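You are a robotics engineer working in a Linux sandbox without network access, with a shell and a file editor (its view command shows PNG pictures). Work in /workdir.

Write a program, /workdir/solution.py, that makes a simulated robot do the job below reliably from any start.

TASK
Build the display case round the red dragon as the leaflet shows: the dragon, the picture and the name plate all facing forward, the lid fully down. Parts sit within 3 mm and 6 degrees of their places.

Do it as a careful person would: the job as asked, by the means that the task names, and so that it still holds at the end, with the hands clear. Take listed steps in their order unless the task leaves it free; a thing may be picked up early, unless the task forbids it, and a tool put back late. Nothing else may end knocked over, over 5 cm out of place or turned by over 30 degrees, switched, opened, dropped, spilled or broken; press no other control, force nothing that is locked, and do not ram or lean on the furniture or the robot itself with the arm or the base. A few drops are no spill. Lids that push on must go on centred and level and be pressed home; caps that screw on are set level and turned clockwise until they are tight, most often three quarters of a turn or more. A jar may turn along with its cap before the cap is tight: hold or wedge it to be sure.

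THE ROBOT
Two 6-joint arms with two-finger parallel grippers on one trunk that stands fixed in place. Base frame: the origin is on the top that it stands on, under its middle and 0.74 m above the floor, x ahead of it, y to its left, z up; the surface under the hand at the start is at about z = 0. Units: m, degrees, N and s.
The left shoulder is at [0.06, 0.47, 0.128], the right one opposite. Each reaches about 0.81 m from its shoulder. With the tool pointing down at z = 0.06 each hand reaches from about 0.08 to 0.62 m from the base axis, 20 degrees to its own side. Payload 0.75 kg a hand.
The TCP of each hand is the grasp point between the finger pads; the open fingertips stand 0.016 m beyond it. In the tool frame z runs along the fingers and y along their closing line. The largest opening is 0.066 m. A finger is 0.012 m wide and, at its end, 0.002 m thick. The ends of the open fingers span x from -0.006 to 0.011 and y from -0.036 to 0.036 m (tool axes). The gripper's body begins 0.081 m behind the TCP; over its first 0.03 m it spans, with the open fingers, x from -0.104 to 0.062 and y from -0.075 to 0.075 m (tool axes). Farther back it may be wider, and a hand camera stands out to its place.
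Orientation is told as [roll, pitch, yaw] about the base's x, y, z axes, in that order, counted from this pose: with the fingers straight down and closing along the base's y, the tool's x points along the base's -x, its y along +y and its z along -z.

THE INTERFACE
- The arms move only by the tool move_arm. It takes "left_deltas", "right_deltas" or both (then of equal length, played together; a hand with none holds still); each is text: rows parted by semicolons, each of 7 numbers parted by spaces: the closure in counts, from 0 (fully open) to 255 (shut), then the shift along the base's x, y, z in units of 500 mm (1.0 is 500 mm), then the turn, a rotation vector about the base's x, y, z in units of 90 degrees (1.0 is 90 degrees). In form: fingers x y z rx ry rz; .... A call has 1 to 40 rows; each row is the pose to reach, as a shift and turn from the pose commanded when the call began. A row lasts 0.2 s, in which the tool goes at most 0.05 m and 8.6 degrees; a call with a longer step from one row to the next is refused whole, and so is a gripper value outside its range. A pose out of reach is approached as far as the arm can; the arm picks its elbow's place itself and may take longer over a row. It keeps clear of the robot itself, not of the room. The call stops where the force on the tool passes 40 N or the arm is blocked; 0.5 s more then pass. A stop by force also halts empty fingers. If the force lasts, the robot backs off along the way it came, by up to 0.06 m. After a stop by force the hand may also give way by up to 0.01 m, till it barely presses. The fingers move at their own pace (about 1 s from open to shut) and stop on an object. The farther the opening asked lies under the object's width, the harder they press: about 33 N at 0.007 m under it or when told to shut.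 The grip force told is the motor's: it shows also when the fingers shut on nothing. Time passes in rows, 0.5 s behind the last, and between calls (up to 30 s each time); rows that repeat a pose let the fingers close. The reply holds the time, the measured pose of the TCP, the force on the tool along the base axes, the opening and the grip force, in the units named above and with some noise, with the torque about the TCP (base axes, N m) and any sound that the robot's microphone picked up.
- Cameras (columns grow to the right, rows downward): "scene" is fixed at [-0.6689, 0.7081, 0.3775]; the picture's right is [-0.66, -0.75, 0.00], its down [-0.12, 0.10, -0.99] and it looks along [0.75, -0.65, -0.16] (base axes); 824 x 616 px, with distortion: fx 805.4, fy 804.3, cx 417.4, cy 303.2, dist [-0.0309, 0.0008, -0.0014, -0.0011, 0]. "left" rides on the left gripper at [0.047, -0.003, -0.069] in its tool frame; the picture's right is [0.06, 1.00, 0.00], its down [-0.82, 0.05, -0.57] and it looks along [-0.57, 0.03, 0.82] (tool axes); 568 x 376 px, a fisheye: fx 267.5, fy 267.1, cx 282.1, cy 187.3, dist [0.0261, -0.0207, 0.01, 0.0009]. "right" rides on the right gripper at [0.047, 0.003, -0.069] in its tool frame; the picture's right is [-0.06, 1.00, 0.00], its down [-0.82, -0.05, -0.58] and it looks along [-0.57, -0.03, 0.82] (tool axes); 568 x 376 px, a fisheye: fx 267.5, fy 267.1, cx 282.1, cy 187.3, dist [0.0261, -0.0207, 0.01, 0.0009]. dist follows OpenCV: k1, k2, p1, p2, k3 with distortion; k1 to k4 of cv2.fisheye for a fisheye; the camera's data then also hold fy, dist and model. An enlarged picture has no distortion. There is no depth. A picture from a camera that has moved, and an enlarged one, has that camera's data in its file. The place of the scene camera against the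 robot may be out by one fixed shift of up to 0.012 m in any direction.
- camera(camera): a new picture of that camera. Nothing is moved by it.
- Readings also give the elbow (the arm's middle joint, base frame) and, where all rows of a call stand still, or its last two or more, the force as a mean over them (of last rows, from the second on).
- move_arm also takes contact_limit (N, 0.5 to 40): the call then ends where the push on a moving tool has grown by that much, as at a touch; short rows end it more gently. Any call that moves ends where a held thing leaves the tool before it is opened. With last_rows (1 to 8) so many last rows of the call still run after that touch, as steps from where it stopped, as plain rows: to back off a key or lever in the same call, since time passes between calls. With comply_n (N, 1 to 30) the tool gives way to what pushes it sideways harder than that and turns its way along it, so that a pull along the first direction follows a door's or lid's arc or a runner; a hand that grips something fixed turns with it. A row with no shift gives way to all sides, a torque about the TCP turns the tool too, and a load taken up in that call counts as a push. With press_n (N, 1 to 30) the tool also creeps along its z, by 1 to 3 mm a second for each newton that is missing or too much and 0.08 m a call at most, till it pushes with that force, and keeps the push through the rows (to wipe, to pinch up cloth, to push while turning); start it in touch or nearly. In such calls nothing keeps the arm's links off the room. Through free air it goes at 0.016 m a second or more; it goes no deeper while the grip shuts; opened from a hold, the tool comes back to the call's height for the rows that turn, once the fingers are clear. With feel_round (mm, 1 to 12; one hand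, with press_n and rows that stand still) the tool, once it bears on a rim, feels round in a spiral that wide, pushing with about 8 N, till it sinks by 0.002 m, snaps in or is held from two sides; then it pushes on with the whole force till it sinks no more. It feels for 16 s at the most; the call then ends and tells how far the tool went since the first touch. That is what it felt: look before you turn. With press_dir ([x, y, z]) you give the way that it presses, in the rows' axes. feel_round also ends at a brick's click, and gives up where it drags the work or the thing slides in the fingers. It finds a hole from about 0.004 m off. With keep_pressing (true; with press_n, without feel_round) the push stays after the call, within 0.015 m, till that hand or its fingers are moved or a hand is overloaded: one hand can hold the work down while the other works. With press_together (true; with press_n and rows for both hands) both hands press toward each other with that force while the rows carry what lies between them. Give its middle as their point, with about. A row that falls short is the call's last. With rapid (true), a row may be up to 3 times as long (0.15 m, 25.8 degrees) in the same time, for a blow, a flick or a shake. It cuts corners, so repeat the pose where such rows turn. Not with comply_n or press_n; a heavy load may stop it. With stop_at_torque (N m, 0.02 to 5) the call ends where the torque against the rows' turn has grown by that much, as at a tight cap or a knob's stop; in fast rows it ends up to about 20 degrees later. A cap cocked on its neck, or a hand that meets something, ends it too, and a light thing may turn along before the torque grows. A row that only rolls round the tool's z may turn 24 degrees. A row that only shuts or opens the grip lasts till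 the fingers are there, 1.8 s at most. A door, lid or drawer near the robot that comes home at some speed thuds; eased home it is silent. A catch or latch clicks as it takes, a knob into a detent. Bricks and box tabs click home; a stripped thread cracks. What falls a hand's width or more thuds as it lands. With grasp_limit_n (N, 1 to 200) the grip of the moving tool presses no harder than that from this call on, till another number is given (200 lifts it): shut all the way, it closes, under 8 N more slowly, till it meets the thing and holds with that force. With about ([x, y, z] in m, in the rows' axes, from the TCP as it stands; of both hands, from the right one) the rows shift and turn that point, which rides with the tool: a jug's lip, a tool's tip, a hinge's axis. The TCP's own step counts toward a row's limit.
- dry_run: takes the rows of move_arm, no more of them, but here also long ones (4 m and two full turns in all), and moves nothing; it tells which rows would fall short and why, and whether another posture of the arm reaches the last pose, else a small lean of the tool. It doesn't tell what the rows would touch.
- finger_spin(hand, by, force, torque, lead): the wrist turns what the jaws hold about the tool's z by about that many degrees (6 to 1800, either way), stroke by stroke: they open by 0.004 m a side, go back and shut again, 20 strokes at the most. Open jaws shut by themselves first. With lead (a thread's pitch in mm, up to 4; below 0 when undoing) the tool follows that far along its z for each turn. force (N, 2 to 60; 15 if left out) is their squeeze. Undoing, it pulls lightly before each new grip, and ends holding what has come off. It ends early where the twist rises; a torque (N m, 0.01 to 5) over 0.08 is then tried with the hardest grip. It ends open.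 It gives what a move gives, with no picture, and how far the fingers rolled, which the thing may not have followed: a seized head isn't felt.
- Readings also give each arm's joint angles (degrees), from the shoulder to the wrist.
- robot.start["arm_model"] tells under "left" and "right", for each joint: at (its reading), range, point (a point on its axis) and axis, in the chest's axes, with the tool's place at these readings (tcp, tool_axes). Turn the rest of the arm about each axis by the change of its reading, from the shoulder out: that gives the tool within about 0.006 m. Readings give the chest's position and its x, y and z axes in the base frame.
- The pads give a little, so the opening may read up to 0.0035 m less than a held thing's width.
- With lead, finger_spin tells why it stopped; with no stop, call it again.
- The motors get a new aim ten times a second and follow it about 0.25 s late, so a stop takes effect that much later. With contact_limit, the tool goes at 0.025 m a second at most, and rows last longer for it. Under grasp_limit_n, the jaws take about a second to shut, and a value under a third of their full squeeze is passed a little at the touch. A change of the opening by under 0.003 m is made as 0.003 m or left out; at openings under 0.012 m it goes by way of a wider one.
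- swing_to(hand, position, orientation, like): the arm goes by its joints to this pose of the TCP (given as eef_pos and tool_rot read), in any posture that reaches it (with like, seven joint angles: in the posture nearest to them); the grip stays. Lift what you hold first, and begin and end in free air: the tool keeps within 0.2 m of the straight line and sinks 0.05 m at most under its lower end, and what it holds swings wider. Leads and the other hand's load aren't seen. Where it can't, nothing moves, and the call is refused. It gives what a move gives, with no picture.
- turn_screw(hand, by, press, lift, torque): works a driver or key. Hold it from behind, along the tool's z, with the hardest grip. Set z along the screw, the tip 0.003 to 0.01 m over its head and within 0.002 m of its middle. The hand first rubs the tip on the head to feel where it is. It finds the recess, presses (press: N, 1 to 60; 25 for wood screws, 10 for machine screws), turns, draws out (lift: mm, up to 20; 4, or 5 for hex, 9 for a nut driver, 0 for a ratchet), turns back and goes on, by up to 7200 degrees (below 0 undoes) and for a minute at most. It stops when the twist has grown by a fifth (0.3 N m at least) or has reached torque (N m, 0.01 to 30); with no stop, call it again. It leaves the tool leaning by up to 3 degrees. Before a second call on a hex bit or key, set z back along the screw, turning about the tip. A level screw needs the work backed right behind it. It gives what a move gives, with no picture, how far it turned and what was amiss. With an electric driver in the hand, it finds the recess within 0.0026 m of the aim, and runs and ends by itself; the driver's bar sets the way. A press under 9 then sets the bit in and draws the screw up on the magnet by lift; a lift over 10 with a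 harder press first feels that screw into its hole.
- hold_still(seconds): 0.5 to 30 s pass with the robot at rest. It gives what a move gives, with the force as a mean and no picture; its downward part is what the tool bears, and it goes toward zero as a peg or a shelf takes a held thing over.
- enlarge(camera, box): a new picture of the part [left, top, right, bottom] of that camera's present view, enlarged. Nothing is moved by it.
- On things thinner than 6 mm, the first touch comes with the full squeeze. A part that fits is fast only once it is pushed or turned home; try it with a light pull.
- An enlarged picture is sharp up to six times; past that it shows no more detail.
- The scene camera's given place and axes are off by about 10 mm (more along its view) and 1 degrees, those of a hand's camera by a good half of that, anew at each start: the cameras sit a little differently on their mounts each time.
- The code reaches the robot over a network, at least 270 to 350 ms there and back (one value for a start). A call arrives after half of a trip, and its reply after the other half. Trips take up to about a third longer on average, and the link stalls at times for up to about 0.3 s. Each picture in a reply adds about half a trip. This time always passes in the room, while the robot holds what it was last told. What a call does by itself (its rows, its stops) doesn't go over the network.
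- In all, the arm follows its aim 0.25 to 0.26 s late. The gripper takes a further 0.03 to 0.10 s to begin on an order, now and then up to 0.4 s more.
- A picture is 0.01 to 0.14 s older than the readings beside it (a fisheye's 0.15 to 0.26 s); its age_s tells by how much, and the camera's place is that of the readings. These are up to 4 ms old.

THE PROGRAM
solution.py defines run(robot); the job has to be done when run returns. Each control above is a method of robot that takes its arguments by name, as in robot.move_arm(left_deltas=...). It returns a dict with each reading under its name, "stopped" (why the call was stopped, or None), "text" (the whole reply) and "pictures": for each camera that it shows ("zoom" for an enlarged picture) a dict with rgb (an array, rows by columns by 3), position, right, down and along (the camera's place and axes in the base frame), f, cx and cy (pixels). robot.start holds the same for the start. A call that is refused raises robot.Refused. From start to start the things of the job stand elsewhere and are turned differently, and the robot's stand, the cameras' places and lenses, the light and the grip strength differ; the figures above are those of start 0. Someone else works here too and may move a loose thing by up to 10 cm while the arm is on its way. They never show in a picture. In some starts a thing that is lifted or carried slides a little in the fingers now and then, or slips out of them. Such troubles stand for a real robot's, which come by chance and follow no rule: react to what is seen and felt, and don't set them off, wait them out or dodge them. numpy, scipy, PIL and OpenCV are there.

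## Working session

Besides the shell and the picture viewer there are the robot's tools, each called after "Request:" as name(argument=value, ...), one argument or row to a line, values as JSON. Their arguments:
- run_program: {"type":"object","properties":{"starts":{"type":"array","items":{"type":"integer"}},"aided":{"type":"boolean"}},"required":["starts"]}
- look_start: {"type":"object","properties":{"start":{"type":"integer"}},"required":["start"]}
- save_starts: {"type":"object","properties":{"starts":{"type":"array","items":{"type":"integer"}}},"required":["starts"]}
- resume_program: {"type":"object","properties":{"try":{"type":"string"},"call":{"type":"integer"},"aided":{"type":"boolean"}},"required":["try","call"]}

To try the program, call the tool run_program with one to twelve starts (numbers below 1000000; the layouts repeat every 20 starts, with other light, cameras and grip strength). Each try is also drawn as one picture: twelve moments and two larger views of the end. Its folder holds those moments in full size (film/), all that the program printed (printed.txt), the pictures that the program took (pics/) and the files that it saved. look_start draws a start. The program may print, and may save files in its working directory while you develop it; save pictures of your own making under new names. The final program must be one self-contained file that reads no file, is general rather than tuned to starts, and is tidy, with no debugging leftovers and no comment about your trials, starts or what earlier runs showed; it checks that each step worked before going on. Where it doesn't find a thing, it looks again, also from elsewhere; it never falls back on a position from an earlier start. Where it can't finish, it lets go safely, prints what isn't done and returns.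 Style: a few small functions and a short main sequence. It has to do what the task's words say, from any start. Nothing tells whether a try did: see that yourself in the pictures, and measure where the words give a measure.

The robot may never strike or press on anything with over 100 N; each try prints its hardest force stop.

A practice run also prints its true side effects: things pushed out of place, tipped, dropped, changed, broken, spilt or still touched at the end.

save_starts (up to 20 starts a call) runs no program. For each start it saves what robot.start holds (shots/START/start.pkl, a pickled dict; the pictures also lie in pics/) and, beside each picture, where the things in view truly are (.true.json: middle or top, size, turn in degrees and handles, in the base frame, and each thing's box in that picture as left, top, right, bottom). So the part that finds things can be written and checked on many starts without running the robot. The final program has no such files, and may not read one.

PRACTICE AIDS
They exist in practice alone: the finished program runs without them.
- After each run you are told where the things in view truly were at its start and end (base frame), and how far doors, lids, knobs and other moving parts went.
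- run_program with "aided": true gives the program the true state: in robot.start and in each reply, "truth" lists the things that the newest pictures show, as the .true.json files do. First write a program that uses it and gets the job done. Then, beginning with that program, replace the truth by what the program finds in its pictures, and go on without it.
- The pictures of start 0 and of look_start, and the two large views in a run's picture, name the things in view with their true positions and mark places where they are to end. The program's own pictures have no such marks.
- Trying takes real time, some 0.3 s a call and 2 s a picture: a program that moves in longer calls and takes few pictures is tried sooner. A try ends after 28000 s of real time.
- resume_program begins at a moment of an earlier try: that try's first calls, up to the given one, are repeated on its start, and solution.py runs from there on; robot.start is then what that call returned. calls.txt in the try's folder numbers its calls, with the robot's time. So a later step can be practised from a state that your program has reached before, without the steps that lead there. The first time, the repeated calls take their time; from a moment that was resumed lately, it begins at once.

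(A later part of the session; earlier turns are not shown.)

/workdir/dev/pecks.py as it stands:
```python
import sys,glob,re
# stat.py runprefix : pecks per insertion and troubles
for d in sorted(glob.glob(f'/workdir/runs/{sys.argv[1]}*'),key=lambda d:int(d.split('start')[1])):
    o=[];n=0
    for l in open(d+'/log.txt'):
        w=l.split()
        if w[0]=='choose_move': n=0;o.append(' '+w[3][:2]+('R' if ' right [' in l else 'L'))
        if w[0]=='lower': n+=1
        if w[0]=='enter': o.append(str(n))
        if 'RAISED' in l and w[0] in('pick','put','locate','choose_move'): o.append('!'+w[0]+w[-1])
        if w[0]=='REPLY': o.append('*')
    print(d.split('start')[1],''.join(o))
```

Request:
run_program(
  starts=[10,17,18,19,11,4],
  aided=true,
)

```text
start 10: the program ran to its end; ended at 794 s after 530 calls; force stops 0; side effects: none; picture: runs/024_start10/film.png
truly, at the start (base frame, m): dragon figurine middle [0.233, -0.068, 0.049], turned -117.0 degrees; name plate middle [0.423, -0.232, 0.02], turned 170.0 degrees; backdrop panel middle [0.429, 0.23, 0.058], turned -90.0 degrees; acrylic pane middle [0.369, 0.23, 0.058], turned -90.0 degrees; acrylic pane middle [0.309, 0.23, 0.058], turned -90.0 degrees; acrylic pane middle [0.249, 0.23, 0.058], turned -90.0 degrees; case lid middle [0.403, -0.123, 0.025], turned -13.0 degrees; case plinth middle [0.336, 0.045, 0.073], turned -90.0 degrees; work board middle [0.34, 0.045, 0.016], turned -90.0 degrees; display case leaflet middle [0.6, 0.045, 0.133], turned -90.0 degrees
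truly, at the end (base frame, m): dragon figurine middle [0.351, 0.044, 0.075], turned -90.0 degrees; name plate middle [0.274, 0.045, 0.043], turned -90.0 degrees; backdrop panel middle [0.4, 0.045, 0.088], turned -90.0 degrees; acrylic pane middle [0.35, 0.095, 0.088], turned -180.0 degrees; acrylic pane middle [0.3, 0.045, 0.088], turned -90.0 degrees; acrylic pane middle [0.35, -0.005, 0.088], turned 0.0 degrees; case lid middle [0.35, 0.046, 0.147], turned 90.0 degrees
The display case is built.

start 17: the program ran to its end; ended at 671 s after 430 calls; force stops 0; side effects: none; picture: runs/024_start17/film.png
truly, at the start (base frame, m): dragon figurine middle [0.103, -0.027, 0.049], turned -83.0 degrees; name plate middle [0.114, 0.115, 0.02], turned -143.0 degrees; backdrop panel middle [0.329, 0.23, 0.058], turned -90.0 degrees; acrylic pane middle [0.269, 0.23, 0.058], turned -90.0 degrees; acrylic pane middle [0.209, 0.23, 0.058], turned -90.0 degrees; acrylic pane middle [0.149, 0.23, 0.058], turned -90.0 degrees; case lid middle [0.264, -0.099, 0.025], turned 0.0 degrees; display case leaflet middle [0.499, 0.062, 0.133], turned -88.0 degrees; case plinth middle [0.236, 0.045, 0.073], turned -90.0 degrees; work board middle [0.24, 0.045, 0.016], turned -90.0 degrees
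truly, at the end (base frame, m): dragon figurine middle [0.25, 0.043, 0.075], turned -90.0 degrees; name plate middle [0.174, 0.045, 0.043], turned -89.0 degrees; backdrop panel middle [0.3, 0.045, 0.088], turned -90.0 degrees; acrylic pane middle [0.25, 0.094, 0.088], turned 0.0 degrees; acrylic pane middle [0.2, 0.044, 0.088], turned 90.0 degrees; acrylic pane middle [0.25, -0.006, 0.088], turned 0.0 degrees; case lid middle [0.25, 0.045, 0.147], turned -90.0 degrees
The display case is built.

start 18: the program ran to its end; ended at 863 s after 588 calls; force stops 0; side effects: none; picture: runs/024_start18/film.png
truly, at the start (base frame, m): dragon figurine middle [0.145, -0.146, 0.049], turned 178.0 degrees; name plate middle [0.116, -0.076, 0.02], turned -38.0 degrees; backdrop panel middle [0.329, 0.18, 0.058], turned -90.0 degrees; acrylic pane middle [0.269, 0.18, 0.058], turned -90.0 degrees; acrylic pane middle [0.209, 0.18, 0.058], turned -90.0 degrees; acrylic pane middle [0.149, 0.18, 0.058], turned -90.0 degrees; case lid middle [0.315, -0.211, 0.025], turned 77.0 degrees; case plinth middle [0.236, -0.005, 0.073], turned -90.0 degrees; display case leaflet middle [0.5, -0.005, 0.133], turned -90.0 degrees; work board middle [0.24, -0.005, 0.016], turned -90.0 degrees
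truly, at the end (base frame, m): dragon figurine middle [0.251, -0.005, 0.075], turned -90.0 degrees; name plate middle [0.174, -0.005, 0.043], turned -90.0 degrees; backdrop panel middle [0.3, -0.005, 0.088], turned -90.0 degrees; acrylic pane middle [0.25, 0.045, 0.088], turned -180.0 degrees; acrylic pane middle [0.2, -0.005, 0.088], turned 90.0 degrees; acrylic pane middle [0.251, -0.054, 0.088], turned -180.0 degrees; case lid middle [0.25, -0.005, 0.147], turned 0.0 degrees
Trying again: the dragon is no longer where it was.
The display case is built.

start 19: the program ran to its end; ended at 792 s after 466 calls; force stops 0; side effects: none; picture: runs/024_start19/film.png
truly, at the start (base frame, m): dragon figurine middle [0.27, -0.266, 0.045], turned 81.0 degrees; name plate middle [0.166, -0.166, 0.02], turned -122.0 degrees; backdrop panel middle [0.379, 0.23, 0.058], turned -90.0 degrees; acrylic pane middle [0.319, 0.23, 0.058], turned -90.0 degrees; acrylic pane middle [0.259, 0.23, 0.058], turned -90.0 degrees; acrylic pane middle [0.199, 0.23, 0.058], turned -90.0 degrees; case lid middle [0.366, -0.111, 0.025], turned -178.0 degrees; case plinth middle [0.286, 0.045, 0.073], turned -90.0 degrees; work board middle [0.29, 0.045, 0.016], turned -90.0 degrees; display case leaflet middle [0.55, 0.045, 0.133], turned -90.0 degrees
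truly, at the end (base frame, m): dragon figurine middle [0.3, 0.044, 0.075], turned -89.0 degrees; name plate middle [0.224, 0.045, 0.043], turned -90.0 degrees; backdrop panel middle [0.35, 0.045, 0.088], turned -90.0 degrees; acrylic pane middle [0.3, 0.095, 0.088], turned 0.0 degrees; acrylic pane middle [0.25, 0.044, 0.088], turned 90.0 degrees; acrylic pane middle [0.3, -0.005, 0.088], turned 0.0 degrees; case lid middle [0.3, 0.045, 0.147], turned 90.0 degrees
The display case is built.

start 11: the program ran to its end; ended at 1562 s after 1042 calls; force stops 0; side effects: none; picture: runs/024_start11/film.png
truly, at the start (base frame, m): dragon figurine middle [0.116, -0.228, 0.049], turned -46.0 degrees; name plate middle [0.081, -0.013, 0.008], turned -117.0 degrees; backdrop panel middle [0.329, 0.18, 0.058], turned -90.0 degrees; acrylic pane middle [0.269, 0.18, 0.058], turned -90.0 degrees; acrylic pane middle [0.209, 0.18, 0.058], turned -90.0 degrees; acrylic pane middle [0.149, 0.18, 0.058], turned -90.0 degrees; case lid middle [0.295, -0.19, 0.025], turned -90.0 degrees; display case leaflet middle [0.503, -0.071, 0.133], turned -89.0 degrees; case plinth middle [0.236, -0.005, 0.073], turned -90.0 degrees; work board middle [0.24, -0.005, 0.016], turned -90.0 degrees
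truly, at the end (base frame, m): dragon figurine middle [0.251, -0.006, 0.075], turned -90.0 degrees; name plate middle [0.174, -0.005, 0.043], turned -90.0 degrees; backdrop panel middle [0.3, -0.005, 0.088], turned -90.0 degrees; acrylic pane middle [0.251, 0.045, 0.088], turned 180.0 degrees; acrylic pane middle [0.201, -0.005, 0.088], turned 90.0 degrees; acrylic pane middle [0.25, -0.054, 0.088], turned 180.0 degrees; case lid middle [0.251, -0.005, 0.147], turned 90.0 degrees
Stopped: the lid would not go into its place. Not in place: lid.

start 4: the program ran to its end; ended at 924 s after 624 calls; force stops 0; side effects: none; picture: runs/024_start4/film.png
truly, at the start (base frame, m): dragon figurine middle [0.208, -0.172, 0.049], turned 117.0 degrees; name plate middle [0.258, -0.205, 0.02], turned -81.0 degrees; backdrop panel middle [0.429, 0.13, 0.058], turned -90.0 degrees; acrylic pane middle [0.369, 0.13, 0.058], turned -90.0 degrees; acrylic pane middle [0.309, 0.13, 0.058], turned -90.0 degrees; acrylic pane middle [0.249, 0.13, 0.058], turned -90.0 degrees; case lid middle [0.381, -0.267, 0.025], turned -171.0 degrees; case plinth middle [0.336, -0.055, 0.073], turned -90.0 degrees; work board middle [0.34, -0.055, 0.016], turned -90.0 degrees; display case leaflet middle [0.6, -0.058, 0.133], turned -90.0 degrees
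truly, at the end (base frame, m): dragon figurine middle [0.396, 0.105, 0.035], turned 20.0 degrees; name plate middle [0.304, 0.011, 0.043], turned -90.0 degrees; backdrop panel middle [0.43, 0.012, 0.088], turned -90.0 degrees; acrylic pane middle [0.369, 0.147, 0.057], turned -90.0 degrees; acrylic pane middle [0.313, 0.146, 0.057], turned -90.0 degrees; acrylic pane middle [0.251, 0.133, 0.058], turned -90.0 degrees; case lid middle [0.382, -0.264, 0.025], turned -171.0 degrees
Trying again: the left arm fell short.
Trying again: the backdrop is not in the fingers.
Trying again: the backdrop is not in the fingers.
Trying again: the backdrop is not in the fingers.
Stopped: the backdrop would not go into its place. Not in place: backdrop, left pane, front pane, right pane, lid.
```

```bash
cd /workdir; python3 dev/pecks.py 024; sh dev/lg 024_start4 | grep -A60 -m1 "choose_move.*backdrop" | cut -c1-170 | grep -v "^ L "
```

```text
4  drR3 naR2 baL1!put5929!put88 baL!pick93 baL!pick98 baL!pick103
10  drL1 naR1 baL1 leL9 frL1 riL2 liR2
11  drR5 naR naR naR1 baL1 leL2 frL1 riR1 liR1 liR2 liR1 liR5 liR1 liR1 liR1 liL3 liL2 liR4
17  drL1 naL1 baL2 leL1 frL1 riL3 liR1
18  drR!pick33 drR drR1 naR2 baL2 leL1 frL11 riR1 liR1
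19  drR3 naR1 baL1 leL1 frL1 riL1 liR1
 choose_move c152 v53 backdrop left [0 0 77 0 -40 -90] 0.003 [59.8 0.1 38 -0 0 0.1] 0.1
 travel c153 v53 [-1 -0 -1]
 travel c154 v53 [0 0 -0]
 settle 0.6,-0.5,-0.5 0.4,0.1,0.6
 settle 0.7,0.8,0.4
 H c166 v57 loc1 j1.4 m0.57 at [88.5 187.5 53.4 0.3 -1.1 0 ] tip [-0 -1.5 77.3] gap 2.0 
 pick c166 v57
 travel c167 v57 [-2 1 2]
 H c168 v58 loc1 j2.6 m0.57 at [59.6 -0 166.2 -0.7 -0.3 0 ] tip [-0 -1.5 77.3] gap 2.0 
 settle -0.6,-0.4,-4.6 -0.3,0.7,-0.9
 H c174 v59 loc1 j0.2 m0.57 at [61.2 0.5 159 0 -0.2 0.5] tip [-0 -1.5 77.3] gap 2.0 
 settle 0.4,0.3,1.0
 lower c189 v59 -0.4,-0.3,0.0@93.3 -0.5,-0.1,0.1@91.3 -0.4,-0.2,0.1@88.3 -0.6,-0.2,0.0@84.6
 enter c189 v59
 lower RAISED Failed('the left arm fell short') call 207 v 59
 put RAISED Failed('the left arm fell short') call 207 v 59
 H c208 v60 loc1 j0.6 m0.57 at [61.2 -3.9 39.2 -2 -0.6 0.3] tip [-0 -1.5 77.3] gap 2.0 
 travel c209 v60 [-2 -11 -2]
 H c210 v61 loc1 j0.3 m0.57 at [88.1 173.1 54.1 -0.3 -1.2 -0.5] tip [-0 -1.5 77.3] gap 2.0 
 settle -2.4,-10.2,-2.8 -2.1,-1.7,-3.5 -1.7,2.7,-6.9 -1.4,2.3,-7.4 -1.2,1.2,-3.4
 H c222 v62 loc1 j0.3 m0.57 at [89.3 183.7 52.5 0.2 -1.1 -0.4] tip [-0 -1.5 77.3] gap 2.0 
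 settle -0.5,-1.4,-1.1 -0.3,-0.5,-0.4 -0.1,-0.1,-1.1
 lower c234 v62 -0.0,-1.9,-0.0@33.8 0.1,-2.0,0.2@31.7 0.3,-1.9,0.2@31.4 0.4,-2.2,0.1@30.9
 H c236 v63 loc1 j0.1 m0.57 at [90.1 188 47.6 0.8 -0.8 0.2] tip [-0 -1.5 77.3] gap 2.0 
 settle 0.2,2.2,-4.0 0.6,1.7,-3.7 0.9,1.4,-3.1 1.3,1.9,-2.5 1.1,1.2,-2.7 1.5,1.9,-1.1
 lower c254 v63 1.7,0.9,0.5@34.6 1.6,0.8,0.5@31.2 1.5,0.7,0.3@30.1 1.7,0.7,0.4@29.8
 H c256 v64 loc1 j0.4 m0.57 at [92 185 50.1 -0.5 -1.3 0.2] tip [-0 -1.5 77.3] gap 2.0 
 settle 1.1,1.0,-1.0 1.0,1.1,-1.1 1.0,1.4,-1.9 1.2,2.1,-2.1 1.1,2.0,-3.0 0.7,2.1,-1.8
 lower c273 v64 1.6,-0.7,0.2@35.2 1.2,-0.3,0.1@32.2 1.4,-0.7,0.0@30.7 1.8,-1.5,0.2@30.0
 H c275 v65 loc1 j0.4 m0.57 at [91.5 188.5 51.1 1.2 -1.3 0.3] tip [-0 -1.5 77.3] gap 2.0 
 settle 0.9,1.0,-0.7 0.5,1.5,-1.7 0.7,1.7,-1.9
 lower c286 v65 1.0,0.8,-0.2@36.0 1.3,-0.4,-0.3@35.0 1.4,-1.1,-0.1@32.9 1.7,-1.7,-0.1@31.7
 H c288 v66 loc1 j0.3 m0.57 at [90.9 187.1 49.7 -0.4 -1 0.1] tip [-0 -1.5 77.3] gap 2.0 
 settle 0.8,2.0,-2.5 0.7,1.6,-2.4 0.6,1.3,-2.5 0.3,0.7,-2.0
 lower c298 v66 0.1,-0.6,-0.1@40.8 0.3,-1.9,0.1@40.2 0.5,-2.8,0.2@39.3 0.9,-3.2,0.2@38.9
 H c300 v67 loc1 j0.3 m0.57 at [90.8 185.7 59.2 0.1 -1.3 0.1] tip [-0 -1.5 77.3] gap 2.0 
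 settle 0.3,0.1,-0.2 0.0,0.5,-0.6 0.0,0.9,-1.2
 lower c309 v67 0.0,-0.4,-0.3@48.5 0.4,-1.8,-0.0@46.7 0.4,-2.5,0.1@46.1 0.7,-3.0,0.1@44.9
 H c311 v68 loc1 j0.3 m0.57 at [90.4 186.4 58 0 -1.2 0.2] tip [-0 -1.5 77.3] gap 2.0 
 settle -0.1,1.5,-1.5 -0.2,0.8,-2.4
 lower c320 v68 0.2,-2.9,-0.1@45.1 0.3,-3.8,-0.2@43.9 0.5,-5.3,-0.1@41.2 0.7,-5.8,-0.2@39.9
 H c322 v69 loc1 j0.1 m0.57 at [89.9 189.2 57.6 1.8 -0.9 0.2] tip [-0 -1.5 77.3] gap 2.0 
 settle -0.2,0.8,-2.0
 lower c328 v69 -0.1,2.0,-0.0@46.0 0.2,1.0,0.1@44.6 0.3,0.3,0.1@43.7 0.2,-0.7,-0.0@42.3
 H c330 v70 loc1 j0.2 m0.57 at [89.8 183.5 56 -1.6 -0.8 0.1] tip [-0 -1.5 77.3] gap 2.0 
 settle -0.2,0.9,-3.4
 lower c336 v70 -0.1,-3.4,-0.1@45.7 -0.2,-4.9,-0.2@43.5 0.1,-5.8,-0.1@42.5 -0.1,-6.4,-0.2@41.5
 H c338 v71 loc1 j0.4 m0.57 at [89.8 184.8 57.5 -0.1 -0.8 -0.1] tip [-0 -1.5 77.3] gap 2.0 
 settle -1.1,0.8,-1.6 -0.9,0.1,-2.6 -0.8,0.6,-2.2 -1.0,0.6,-3.1 -1.0,0.5,-1.8
 lower c351 v71 -0.5,-0.3,-0.2@47.3 -0.1,-1.6,-0.1@45.8 -0.1,-1.9,-0.1@44.9 0.2,-3.0,-0.1@43.9
 H c353 v72 loc1 j0.2 m0.57 at [90.2 186 58.3 0.5 -1 0 ] tip [-0 -1.5 77.3] gap 2.0 
 settle -0.3,-0.3,-1.4 -0.6,0.0,-1.8 -0.9,0.2,-2.3
 lower c362 v72 0.2,0.1,-0.1@48.2 0.1,-0.8,-0.2@46.0 0.5,-1.2,-0.1@45.6 0.6,-2.3,-0.1@44.2
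 H c364 v73 loc1 j0.4 m0.57 at [90.5 186.3 57.4 -0 -0.8 -0.2] tip [-0 -1.5 77.3] gap 2.0 
 settle -0.2,1.3,-2.1
 lower c370 v73 0.3,-1.4,0.0@46.2 0.6,-2.4,-0.0@45.0 0.6,-2.8,-0.2@43.9 1.0,-3.9,-0.1@42.6
 H c372 v74 loc1 j0.5 m0.57 at [91.1 188.8 58.8 1.3 -1.1 0 ] tip [-0 -1.5 77.3] gap 2.0 
 settle -0.3,1.2,-1.3
```

```bash
cd /workdir && sh dev/lg 024_start11 | grep "locate.*\(lid\|plinth\)\|inspect.*plinth" | cut -c1-150 | tail -22
```

```text
 inspect c228 v66 plinth True [10 0 36] m0.68 [-0.1 0.4 -0.5 0.3 0.3 0.1] 
 locate c228 v66 plinth [0.1 0.2 -0 -0 0 0 ]
 inspect c279 v78 plinth True [10 -0 36] m0.56 [-0.1 0.2 -0.2 0 -0.3 -0.1] 
 locate c279 v78 plinth [-0.3 0.2 0 -0 -0 -0.1]
 inspect c337 v86 plinth True [10 0 36] m0.57 [-0.1 0.2 -0.3 0.1 -0.3 -0.1] 
 locate c337 v86 plinth [-0.2 0.3 -0 -0 -0 -0.1]
 inspect c401 v95 plinth True [10 0 36] m0.59 [0.4 0 -0.2 -0.3 -0.7 0.1] 
 locate c401 v95 plinth [0.4 0 -0.2 -0.3 -0.7 0.1]
 inspect c462 v103 plinth True [10 0 36] m0.59 [-0.2 0.3 -0.3 0.2 -0.2 -0.1] 
 locate c462 v103 plinth [-0.2 0.3 -0 -0 -0 -0.1]
 inspect c525 v111 plinth True [10 0 36] m0.51 [-0.1 1.3 -2.1 1 0.3 0.1] 
 locate c525 v111 plinth [-0.1 1.3 -2.1 1 0.3 0.2]
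 locate c560 v119 lid [9.9 -0.5 129.9 -0.2 -0.2 -90 ]
 locate c607 v128 lid [10.1 -0.4 129.8 0.1 -0.1 90.3]
 locate c653 v136 lid [10.1 -0.4 130 -0.2 -0.2 -89.7]
 locate c727 v148 lid [10.3 -0.1 129.7 -0 -0.1 -89.8]
 locate c769 v156 lid [10.4 -0.3 130.5 0.1 0.1 -89.9]
 locate c805 v164 lid [10.5 -0.4 130.4 0.2 0.1 -89.9]
 locate c842 v172 lid [10.3 -0.6 130.4 -0.3 -0.3 -89.9]
 locate c913 v182 lid [10.2 -0.3 130 0.1 0 0.3]
 locate c973 v191 lid [10.4 -0.5 130.2 0.1 0 0.1]
 locate c1041 v202 lid [10.5 -0.6 130.1 -0.1 -0.3 -90.1]
```

View /workdir/runs/024_start4/film.png

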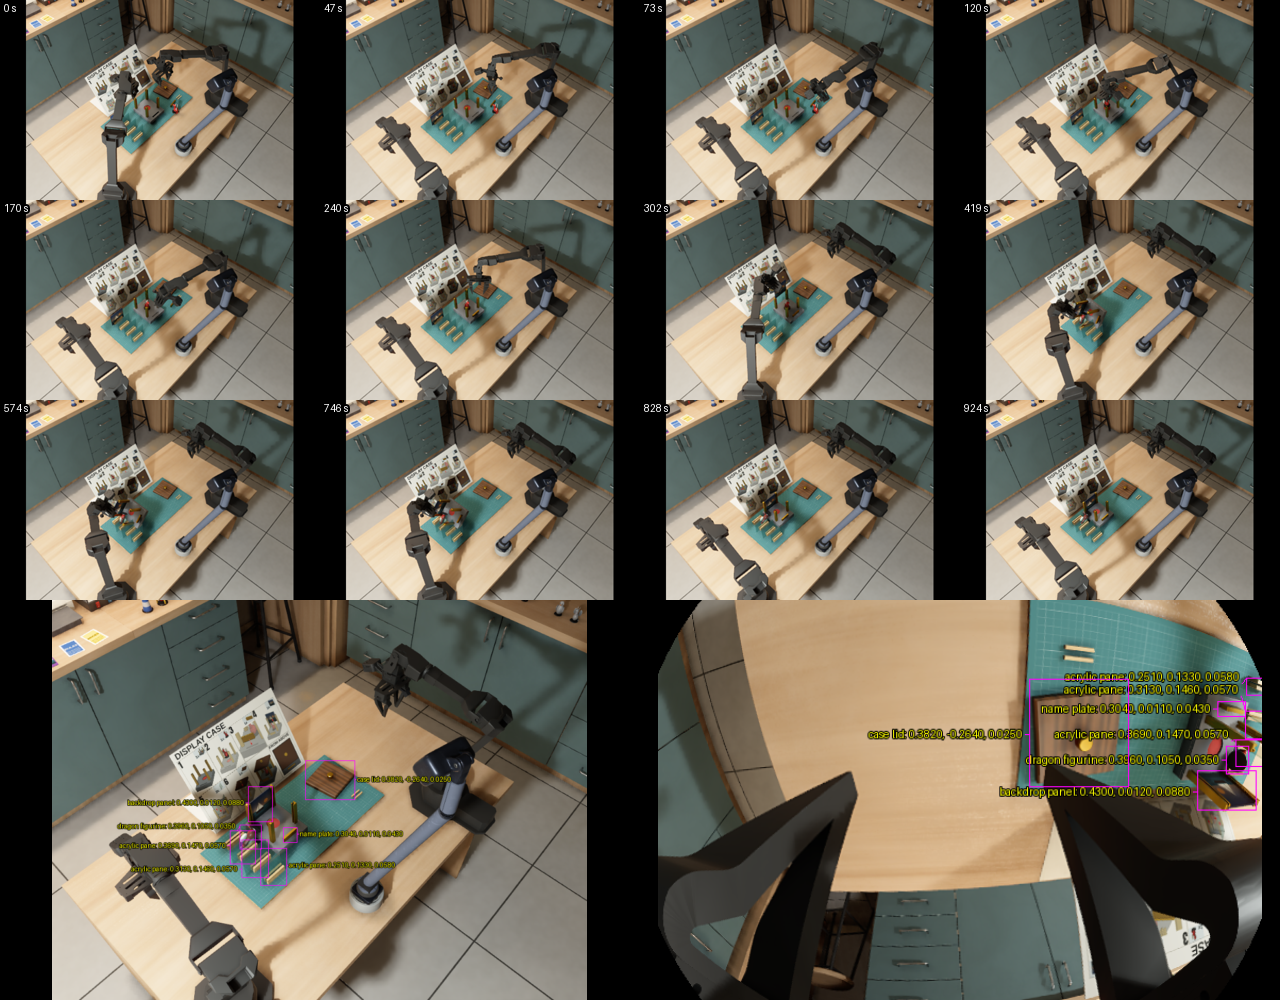

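```bash
cd /workdir && wc -l src/*.py && cat src/e_arm.py src/i_grasp.py
```

```text
   75 src/a_head.py
   50 src/b_world.py
  150 src/c_view.py
  140 src/d_fit.py
  248 src/e_arm.py
  151 src/f_plan.py
  115 src/g_parts.py
  156 src/h_find.py
   74 src/i_grasp.py
  123 src/j_handle.py
   56 src/k_main.py
 1338 total
# ---------------------------------------------------------------- the arms

JOINTS = [0, 1, 3, 4, 5, 6]
FRICTION = np.array([0.22, 0.55, 0.5, 0.07, 0.14, 0.28]) * DEG
SAG = np.array([0, 3.2, 1.7, 7, 3, 0]) * DEG
FULL_GAP = 66 * MM


class Chain:
    """Kinematics of one arm in the robot's base frame; joint angles may be stacked."""

    def __init__(self, model, chest):
        self.points = np.array(model['point'])[JOINTS] + chest
        self.axes = unit(np.array(model['axis'])[JOINTS])
        self.limits = np.radians(model['range'])[JOINTS]
        self.tool = rigid(np.add(model['tcp'], chest),
                          Rotation.from_matrix(np.transpose(model['tool_axes'])).as_rotvec())
        links = self.links(-np.radians(model['at'])[JOINTS])
        self.points = carry(links, self.points[:, None])[:, 0]
        self.axes = np.einsum('nij,nj->ni', links[:, :3, :3], self.axes)
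        self.tool = links[-1] @ self.tool

    def links(self, angles):
        moves = rigid(self.points, angles[..., None] * self.axes) @ rigid(-self.points)
        for k in range(1, 6):
            moves[..., k, :, :] = moves[..., k - 1, :, :] @ moves[..., k, :, :]
        return moves

    def forward(self, angles):
        return self.links(angles)[..., -1, :, :] @ self.tool

    def levers(self, angles):
        """The lever arm of the hand's weight about each joint."""
        links = self.links(angles)
        weight = carry(links[..., -1, :, :] @ self.tool, np.array([[0, 0, -0.12]]))
        axes = np.einsum('...nij,nj->...ni', links[..., :3, :3], self.axes)
        return np.cross(weight - carry(links, self.points[:, None])[..., 0, :], axes)[..., 2]

    def inverse(self, poses):
        """Joint angles, elbow up; a pose out of reach gets an elbow angle beyond its limit."""
        def angle(k, old, new):
            axis = self.axes[k]
            return np.arctan2(np.cross(old, new) @ axis, (old * new).sum(-1) - (old @ axis) * (new @ axis))

        def wrist_now():
            return carry(self.links(angles)[..., 2, :, :], self.points[4:5])[..., 0, :] - self.points[1]

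        moves = poses @ inv(self.tool)
        wrist = carry(moves, self.points[4:5])[..., 0, :] - self.points[1]
        upper, fore = self.points[2] - self.points[1], self.points[4] - self.points[2]
        cosine = ((wrist ** 2).sum(-1) - upper @ upper - fore @ fore) / (2 * norm(upper) * norm(fore))
        angles = np.zeros(poses.shape[:-2] + (6,))
        angles[..., 2] = np.arccos(np.clip(cosine, -1, 1)) - angle(2, upper, fore)
        ahead = np.cross(self.axes[1], (0, 0, 1))
        in_plane = ahead * norm(wrist[..., :2], axis=-1, keepdims=True) + wrist * (0, 0, 1)
        angles[..., 1] = angle(1, wrist_now(), in_plane)
        angles[..., 0] = angle(0, ahead, wrist)
        rest = (inv(self.links(angles)[..., 2, :, :]) @ moves)[..., :3, :3]
        roll = self.axes[3] * np.sign(self.axes[3] @ self.axes[5])
        angles[..., 4] = np.arccos(np.clip(rest @ self.axes[5] @ roll, -1, 1))
        angles[..., 3] = angle(3, np.cross(self.axes[4], self.axes[5]), rest @ self.axes[5])
        rest = (inv(self.links(angles)[..., 4, :, :]) @ moves)[..., :3, :3]
        angles[..., 5] = angle(5, self.axes[4], rest @ self.axes[4])
        return angles

    def slack(self, angles):
        """How far the joints are from their limits, a straight elbow and a straight wrist."""
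        low = np.maximum(self.limits[:, 0], np.radians([-175, -104, 30, -120, 12, -175]))
        return np.minimum(angles - low, self.limits[:, 1] - angles).min(-1) - 3 * DEG


class Calibration:
    """Where a hand truly is: errors of the base, the joints' zeros, their flex and the gripper's seat."""
    SPREAD = np.r_[[30 * MM] * 3, [1 * DEG] * 3, [3 * DEG] * 6, [1.5 * DEG] * 6, [0.7 * MM] * 3, [0.3 * DEG] * 3]

    def __init__(self, chain):
        self.chain, self.base, self.errors, self.fixes = chain, np.eye(4), np.zeros(24), []

    def ends(self, errors):
        return self.base @ rigid(errors[:3], errors[3:6]), rigid(errors[18:21], errors[21:])

    def tool(self, angles, errors=None):
        errors = self.errors if errors is None else errors
        stand, seat = self.ends(errors)
        return stand @ self.chain.forward(angles + errors[6:12] + errors[12:18] * self.chain.levers(angles)) @ seat

    def angles(self, poses):
        stand, seat = self.ends(self.errors)
        bent = self.chain.inverse(inv(stand) @ poses @ inv(seat))
        return bent - self.errors[6:12] - self.errors[12:18] * self.chain.levers(bent - self.errors[6:12])

    def add(self, angles, eye, camera, information):
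        """Refit to one more located camera pose; fixes from like postures count most."""
        self.fixes.append((angles, camera, inv(information.T @ information)))
        postures, cameras, spreads = map(np.array, zip(*self.fixes))
        distance = 0.1 + np.minimum(norm(postures - angles, axis=1) * 3, 1)
        distance[:-1] += 0.2
        spreads = spreads + distance[:, None, None] ** 2 * np.diag(np.repeat([0.4 * MM, 0.1 * DEG], 3) ** 2)
        whiten = inv(np.linalg.cholesky(spreads))

        def misfit(errors):
            miss = offset(self.tool(postures, errors) @ eye, cameras)
            return np.r_[(whiten @ miss[..., None]).ravel(), errors / self.SPREAD]

        for _ in range(3):
            now = misfit(self.errors)
            slopes = np.array([misfit(self.errors + step) - now for step in np.eye(24) * 1e-5]).T / 1e-5
            self.errors = self.errors - np.linalg.lstsq(slopes, now, rcond=None)[0]


class Hand:
    """One arm with its gripper and camera, steered by true poses in the mat's frame."""

    def __init__(self, robot, side):
        self.robot, self.side = robot, side
        self.chain = Chain(robot.start['arm_model'][side], np.array(robot.start['chest position']))
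        self.read(robot.start)
        at_start = self.chain.forward(np.radians(robot.start['arm_model'][side]['at'])[JOINTS])
        self.model = Calibration(self.chain)
        self.lens = robot.start['pictures'][side]
        self.eye = self.told_eye = inv(at_start) @ camera_pose(self.lens)
        self.opening, self.load, self.hold = FULL_GAP, None, None
        self.forget_command()

    def read(self, reply):
        told = turned('zyx', *reply[self.side + '_tool_rot'][::-1]) @ DOWN
        told[:3, 3] = reply[self.side + '_eef_pos']
        self.angles = self.chain.inverse(told)
        self.gap = reply[self.side + '_finger_gap']

    def forget_command(self):
        self.drift, self.target = np.zeros(6), self.angles
        self.command = self.aim(self.angles)

    def aim(self, angles):
        """The pose to command so that the soft, sticking joints come to rest at these angles."""
        return self.chain.forward(angles + FRICTION * self.drift - SAG * self.chain.levers(angles))

    @property
    def pose(self):
        return self.model.tool(self.angles)

    @property
    def aimed(self):
        return self.model.tool(self.target)

    @property
    def shoulder(self):
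        return carry(self.model.base, self.chain.points)[1]

    def balls(self):
        own = hand_balls(max(self.gap, self.opening))
        return own if self.load is None else np.vstack([own, self.load.balls(self.hold)])

    def call(self, control, **arguments):
        try:
            return getattr(self.robot, control)(**arguments)
        except self.robot.Refused as refusal:
            raise Failed(f'{control} was refused: {refusal}') from refusal

    def send(self, aims, **options):
        closure = 255 * (1 - self.opening / FULL_GAP)
        for some in np.split(np.array(aims), range(40, len(aims), 40)):
            rows = offset(some, self.command) / np.repeat([0.5, 90 * DEG], 3)
            text = '; '.join(' '.join([f'{closure:.0f}'] + [f'{value:.6f}' for value in row]) for row in rows)
            reply = self.call('move_arm', **{self.side + '_deltas': text}, **options)
            self.read(reply)
            self.command = some[-1]
            if reply['stopped']:
                self.forget_command()
                raise Failed(f'the {self.side} arm was stopped: {reply["stopped"]}')

    def play(self, path):
        """Move through joint angles, one row each; gives the miss at the end. A hindered arm goes back."""
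        aims = [self.command]
        for angles in path:
            self.drift, self.target = np.clip(self.drift + (angles - self.target) / (0.05 * DEG), -1, 1), angles
            aims.append(self.aim(angles))
        self.send(aims[1:])
        miss = offset(self.pose, self.aimed)
        if norm(miss[:3]) > 20 * MM:
            self.send(aims[::-1])
            self.forget_command()
            raise Failed(f'the {self.side} arm fell short')
        return miss

    def fingers(self, opening):
        self.opening = opening
        self.send([self.command], grasp_limit_n=200)

    def between(self, start, end, step):
        """Joint angles from start to end, in steps that move the tool no farther than given."""
        shares = np.linspace(0, 1, 9)[:, None]
        poses = self.chain.forward(start + shares * (end - start))
        moves = offset(poses[1:], poses[:-1]) * 8
        count = int(max(norm(moves[:, :3], axis=1).max() / step, norm(moves[:, 3:], axis=1).max() / (6.5 * DEG))) + 1
        return list(np.linspace(start, end, count + 1)[1:])

    def slide(self, goal):
        """Move along a straight line; gives the miss at the end."""
        move = offset(goal, self.aimed)
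        count = int(max(norm(move[:3]) / (8 * MM), norm(move[3:]) / (6 * DEG))) + 1
        path = self.model.angles(nudged(self.aimed, np.linspace(0, move, count + 1)[1:]))
        if self.chain.slack(path).min() < -2.5 * DEG:
            raise Failed(f'the {self.side} arm cannot reach that far')
        return self.play(path)

    def approach(self, goal, lead):
        """Come to a goal close by as from a lead pose, with every joint moving, so that its friction is known."""
        end = self.model.angles(goal)
        heading = end - self.model.angles(lead)
        start = end - np.sign(heading) * np.maximum(abs(heading), 0.15 * DEG + 0.8 * FRICTION)
        return self.play([*self.between(self.target, start, 15 * MM), *np.linspace(start, end, 4)])

    def settle(self, goal, lead, tolerance):
        """Come to a goal in free air, making up for each miss, until it is within a slowly growing tolerance (mm)."""
        for attempt in range(6):
            self.approach(nudged(goal, offset(lead, goal) / 3), lead)
            miss = self.slide(goal)
            self.command = nudged(self.command, miss * min(0.45 + norm(miss[:3]) / (10 * MM), 0.8))
            if norm(miss[:3] / MM / tolerance) < 1.25 ** attempt:
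                return

    def look(self, box=NEAR_VIEW):
        picture = self.call('enlarge', camera=self.side, box=[int(edge) for edge in box])['pictures']['zoom']
        self.angles = self.chain.inverse(camera_pose(picture) @ inv(self.told_eye))
        return View(picture, self.pose @ self.eye, [(finger_pair(FINGER_BULK, self.gap), self.pose)])

    def look_at(self, point, radius):
        """An enlarged view of a ball round a point."""
        x, y, z = carry(inv(self.pose @ self.eye), point[None])[0]
        middle = unit(np.array([x, y])) * np.arctan2(np.hypot(x, y), z) * self.lens['f']
        half = np.clip(self.lens['f'] * radius / norm((x, y, z)), 45, 140) * np.array([1, 0.66])
        middle = np.clip(middle + (self.lens['cx'], self.lens['cy']), half, self.lens['rgb'].shape[1::-1] - half)
        return self.look((*(middle - half), *(middle + half)))

    def fix(self, box=NEAR_VIEW):
        """Look, and calibrate on the mat's grid if it shows; view.located tells whether it did."""
        view = self.look(box)
        try:
            view.pose, information = locate_camera(view, (2.5 if len(self.model.fixes) > 2 else 8.75) * DEG)
            self.model.add(self.angles, self.eye, view.pose, information)
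            view.pose, view.located = self.pose @ self.eye, True
        except Failed:
            view.located = False
        return view


# ---------------------------------------------------------------- choosing a grip

HOVER, HALF_WAY, BACK_OFF = 24 * MM, rigid((0, 0, -23 * MM)), rigid((0, 0, -46 * MM))


def opening_for(width):
    return min(width + 18 * MM, FULL_GAP)


def fitting_grips(part):
    """The part's grips in which the open hand keeps off the rest of it: poses, widths and costs."""
    def room(pose, width):
        balls = hand_balls(opening_for(width) - 6 * MM)
        centres = np.c_[carry(pose, balls[:, :3]), np.ones(len(balls))]
        return min(((centres @ hull.equations.T).max(1) - balls[:, 3]).min() for hull in part.shape.hulls)

    return map(np.array, zip(*(grip for grip in part.grips if room(*grip[:2]) > 1 * MM)))


def grip_costs(bench, part, grips, widths, pose, lift):
    """How awkward each grip is for each hand with the part at a pose, and lifted from there."""
    costs = np.full((2, len(grips)), np.inf)
    tools = np.array([pose @ grips, pose @ grips @ BACK_OFF, raised(pose @ grips, lift)])
    for cost, hand in zip(costs, bench.hands):
        slack, blocks = hand.chain.slack(hand.model.angles(tools)).min(0) / DEG, bench.blocks(hand, part)
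        for width in np.unique(widths[slack > 0]):
            some, balls = (widths == width) & (slack > 0), hand_balls(opening_for(width))
            room = np.minimum(clearance(tools[:, some], balls, blocks) / MM,
                              clearance(tools[:, some], balls, bench.ground()) / MM * 3 + 5).min(0)
            cost[some] = np.where(room > 2.5, np.maximum(10 - room, 0) ** 2 / 10, np.inf)
        cost += np.maximum(10 - slack, 0) ** 2 / 40
    return costs


def stopovers(bench, part):
    """Poses on free patches of the mat, at which a part can be gripped anew."""
    spots = rigid(cuboid((-115, -105, -50, 0, 50), range(-260, 120, 20), [8]) * MM)
    turns = [turned('z', yaw) @ rest for yaw in range(0, 360, 30) for rest in part.rests]
    poses = np.array([spot @ turn for spot in spots for turn in turns]).reshape(-1, 4, 4)
    balls = part.balls(np.eye(4))
    on_mat = (abs(carry(poses, balls[:, :3])[..., :2]) + balls[:, 3:] < MAT_HALF).all((1, 2))
    poses = poses[on_mat & (clearance(poses, balls, bench.ground()[2:] + bench.blocks(bench.hands[0], part)) > 9 * MM)]
    return list(np.random.permutation(poses)[:250])


def next_moves(bench, part):
    """Moves (hand, grip, width, goal) that bring a part nearer to its place, the best first."""
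    grips, widths, effort = fitting_grips(part)
    here = grip_costs(bench, part, grips, widths, part.pose, part.stand + HOVER) + effort
    poses = list(bench.plinth.pose @ part.places)
    costs = [grip_costs(bench, part, grips, widths, goal, part.seat + HOVER) for goal in poses]
    if np.min(here + costs) > 10:
        poses += stopovers(bench, part)
        costs += [grip_costs(bench, part, grips, widths, pose, HOVER) for pose in poses[len(costs):]]
    costs, ahead = np.array(costs), np.where(np.arange(len(poses)) < len(part.places), 0, np.inf)
    for _ in range(3):
        held = (costs + ahead[:, None, None]).min(0) + effort
        ahead = np.minimum(ahead, (costs + held).min((1, 2)) + 6)
    totals = here + costs + ahead[:, None, None]
    for best in np.argsort(totals, axis=None)[:min(np.isfinite(totals).sum(), 30)]:
        pose, hand, grip = np.unravel_index(best, totals.shape)
        yield bench.hands[hand], grips[grip], widths[grip], poses[pose], part.seat * (pose < len(part.places))


def choose_move(bench, part):
    """The best move that has a free way."""
    for hand, grip, width, goal, seat in next_moves(bench, part):
        start = hand.model.angles(raised(part.pose @ grip, part.stand + HOVER))
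        balls = np.vstack([hand_balls(width), part.balls(inv(grip))])
        if free_way(bench, hand, start, raised(goal @ grip, seat + HOVER), balls, part) is not None:
            return hand, grip, width, goal, seat
    raise Failed(f'no hand can move the {part.name} from where it is')
```

```bash
cd /workdir && cat src/j_handle.py src/k_main.py
```

```text
# ---------------------------------------------------------------- picking and placing

def look_again(bench, hand, part):
    """Calibrate where the hand stands, and make sure that the part is still where it was."""
    view, hiders = hand.fix(part.view), bench.hiders(part)
    if part.colour:
        if fit(part.shape, part.pose, [view], FINE, spread(1.5, 2), hiders)[1] < GOOD_MATCH:
            raise Failed(f'the {part.name} is no longer where it was')
        part.pose = fit(part.shape, part.pose, [*part.views, view], FINE, spread(1.5, 2), hiders)[0]


def check_hold(bench, hand, strict=True):
    """Calibrate where the hand stands, and see whether its load has slid or swung in the fingers."""
    part = hand.load
    if hand.gap < 0.8 * MM:
        hand.load = None
        raise Failed(f'the {part.name} is not in the fingers')
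    view = hand.fix(part.view)
    if part.colour:
        tips, held = hand.pose @ rigid(TIP), hand.pose @ hand.hold
        known = [spread((3, 0.3, 3), (1, 5, 1), hand.pose), bench.hiders(part)]
        fits = [fit(part.shape, held, [view], reaches, *known) for reaches in (CLOSE, FINE)]
        guesses = [raised(tips @ turned('y', swing) @ inv(tips) @ held, -slip * MM)
                   for slip in (0, 3.5, 7, 10.5, 14) for swing in (-12, 0, 12)]
        fits += [best_fit(part.shape, guesses, [view], reaches, *known) for reaches in (CLOSE, FINE)]
        pose, match = max(fits, key=lambda found: found[1] - 0.01 * norm(offset(found[0], held)[:3]) / MM)
        if match > GOOD_MATCH:
            hand.hold = inv(hand.pose) @ pose
        elif strict:
            raise Failed(f'the {part.name} sits askew in the fingers')
    return view


def pick(bench, hand, part, grip, width):
    park(bench, bench.other(hand))
    hand.opening = opening_for(width)
    travel(bench, hand, part.pose @ grip @ BACK_OFF)
    look_again(bench, hand, part)
    for step in (grip @ HALF_WAY, grip):
        hand.settle(part.pose @ step, part.pose @ step @ HALF_WAY, 1.4)
        look_again(bench, hand, part)
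    hand.fingers(0)
    # The fingers centre the part and square it to themselves; the rest of the miss stays.
    tips = rigid(TIP)
    miss = offset(inv(hand.pose) @ part.pose @ grip @ tips, tips) * (1, 0, 1, 0, 1, 0)
    hand.load, hand.hold = part, nudged(tips, miss) @ inv(grip @ tips)
    hand.slide(raised(hand.aimed, part.stand + HOVER))
    check_hold(bench, hand)


def track_plinth(bench, hand, view):
    """Refit the plinth beside the held part, in one picture; gives the move since it was last seen."""
    plinth, before = bench.plinth, bench.plinth.pose
    hiders = [(hand.load.shape, hand.pose @ hand.hold), *bench.hiders(plinth, hand.load)]
    pose, match = fit(plinth.shape, before, [view], CLOSE, FLAT, hiders)
    if match > GOOD_MATCH:
        plinth.pose = pose
    return plinth.pose @ inv(before)


def height_above(hand, goal):
    return (hand.pose @ hand.hold - goal)[2, 3]


def above(hand, goal, height):
    """The tool's pose with its load at a height above a goal, and a pose from which it comes down to that."""
    return raised(goal, height) @ inv(hand.hold), raised(goal, height + 12 * MM) @ inv(hand.hold)


def lower(hand, goal, bottom, step):
    """Lower the load step by step to a height above a goal, or until it bears on something; gives its height."""
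    misses = [offset(hand.pose, hand.aimed)]
    while height_above(hand, goal) > bottom:
        misses.append(hand.slide(raised(hand.aimed, -step)))
        lag = misses[-1] - misses
        if lag[-3:, 2].max() > 1.2 * step or lag[-6:, 2].max() > 1.9 * step or norm(lag[0, :2]) > 8 * MM:
            break
    return height_above(hand, goal)


def enter(bench, hand, goal, seat):
    """Feel for the mouth of a seat, touch by touch, until the load goes in."""
    part = hand.load
    top, inside = seat + (5 * MM if part.colour else 18 * MM), max(seat - 14 * MM, 0.42 * seat)
    for x, y in np.array(part.search) * MM:
        # A pane can't be seen in the fingers; if it is off, it has most likely swung.
        shift = rigid((x, y, 0), (0 if part.colour else y / part.seat, 0, 0))
        hand.approach(*above(hand, goal @ shift, top + 4 * MM))
        view = check_hold(bench, hand)
        if isinstance(part, (Dragon, Plate)):
            goal = track_plinth(bench, hand, view) @ goal
        hand.settle(*above(hand, goal @ shift, top), (0.55, 0.55, 2.5))
        height = lower(hand, goal, inside, 2.7 * MM)
        if height <= inside:
            return
        if not part.colour:
            top = min(max(height, seat) + 9 * MM, seat + HOVER)
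    hand.approach(*above(hand, goal, seat + HOVER))
    raise Failed(f'the {part.name} does not go in')


def put(bench, hand, goal, seat):
    part = hand.load
    travel(bench, hand, raised(goal, seat + HOVER) @ inv(hand.hold))
    check_hold(bench, hand, strict=seat > 0)
    hand.settle(*above(hand, goal, seat + HOVER - 4 * MM), 2)
    if seat:
        enter(bench, hand, goal, seat)
    else:
        check_hold(bench, hand, strict=False)
    if lower(hand, goal, 0.3 * MM, 6 * MM if seat > HOVER else 3.5 * MM) > HOVER:
        hand.slide(raised(hand.aimed, seat + HOVER - height_above(hand, goal)))
        raise Failed(f'the {part.name} jams')
    part.pose = goal
    release(hand)


def release(hand):
    hand.load = None
    hand.fingers(min(hand.gap + 12 * MM, FULL_GAP))
    hand.slide(hand.aimed @ BACK_OFF)


# ---------------------------------------------------------------- the job

def let_go(bench):
    """Empty the hands: a held part goes back to where it was taken from."""
    for hand in bench.hands:
        if hand.load is not None:
            with contextlib.suppress(Failed):
                check_hold(bench, hand, strict=False)
                put(bench, hand, hand.load.pose, hand.load.stand)
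        if hand.opening == 0:
            with contextlib.suppress(Failed):
                release(hand)


def install(bench, part):
    """Move a part, by way of stopovers if need be, until it is found to be in its place."""
    for _ in range(part.tries):
        try:
            hand, grip, width, goal, seat = choose_move(bench, part)
            pick(bench, hand, part, grip, width)
            put(bench, hand, goal, seat)
        except Failed as trouble:
            print(f'Trying again: {trouble}.')
            let_go(bench)
        if part.colour:
            locate(bench, part)
        if not isinstance(part, Lid):
            follow_plinth(bench)
        if part.sits_on(bench.plinth):
            return
    raise Failed(f'the {part.name} would not go into its place')


def survey(bench):
    for hand in bench.hands:
        calibrate(hand)
    find_panes(bench)
    for thing in (bench.plinth, *bench.parts):
        if thing.colour:
            locate(bench, thing)


def run(robot):
    bench = Bench(robot, Plinth(), kit())
    left = list(bench.parts)
    try:
        survey(bench)
        for part in bench.parts:
            install(bench, part)
            left.remove(part)
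        print('The display case is built.')
    except Failed as trouble:
        print(f'Stopped: {trouble}. Not in place: {", ".join(part.name for part in left)}.')
    for hand in bench.hands:
        with contextlib.suppress(Failed):
            park(bench, hand)
```

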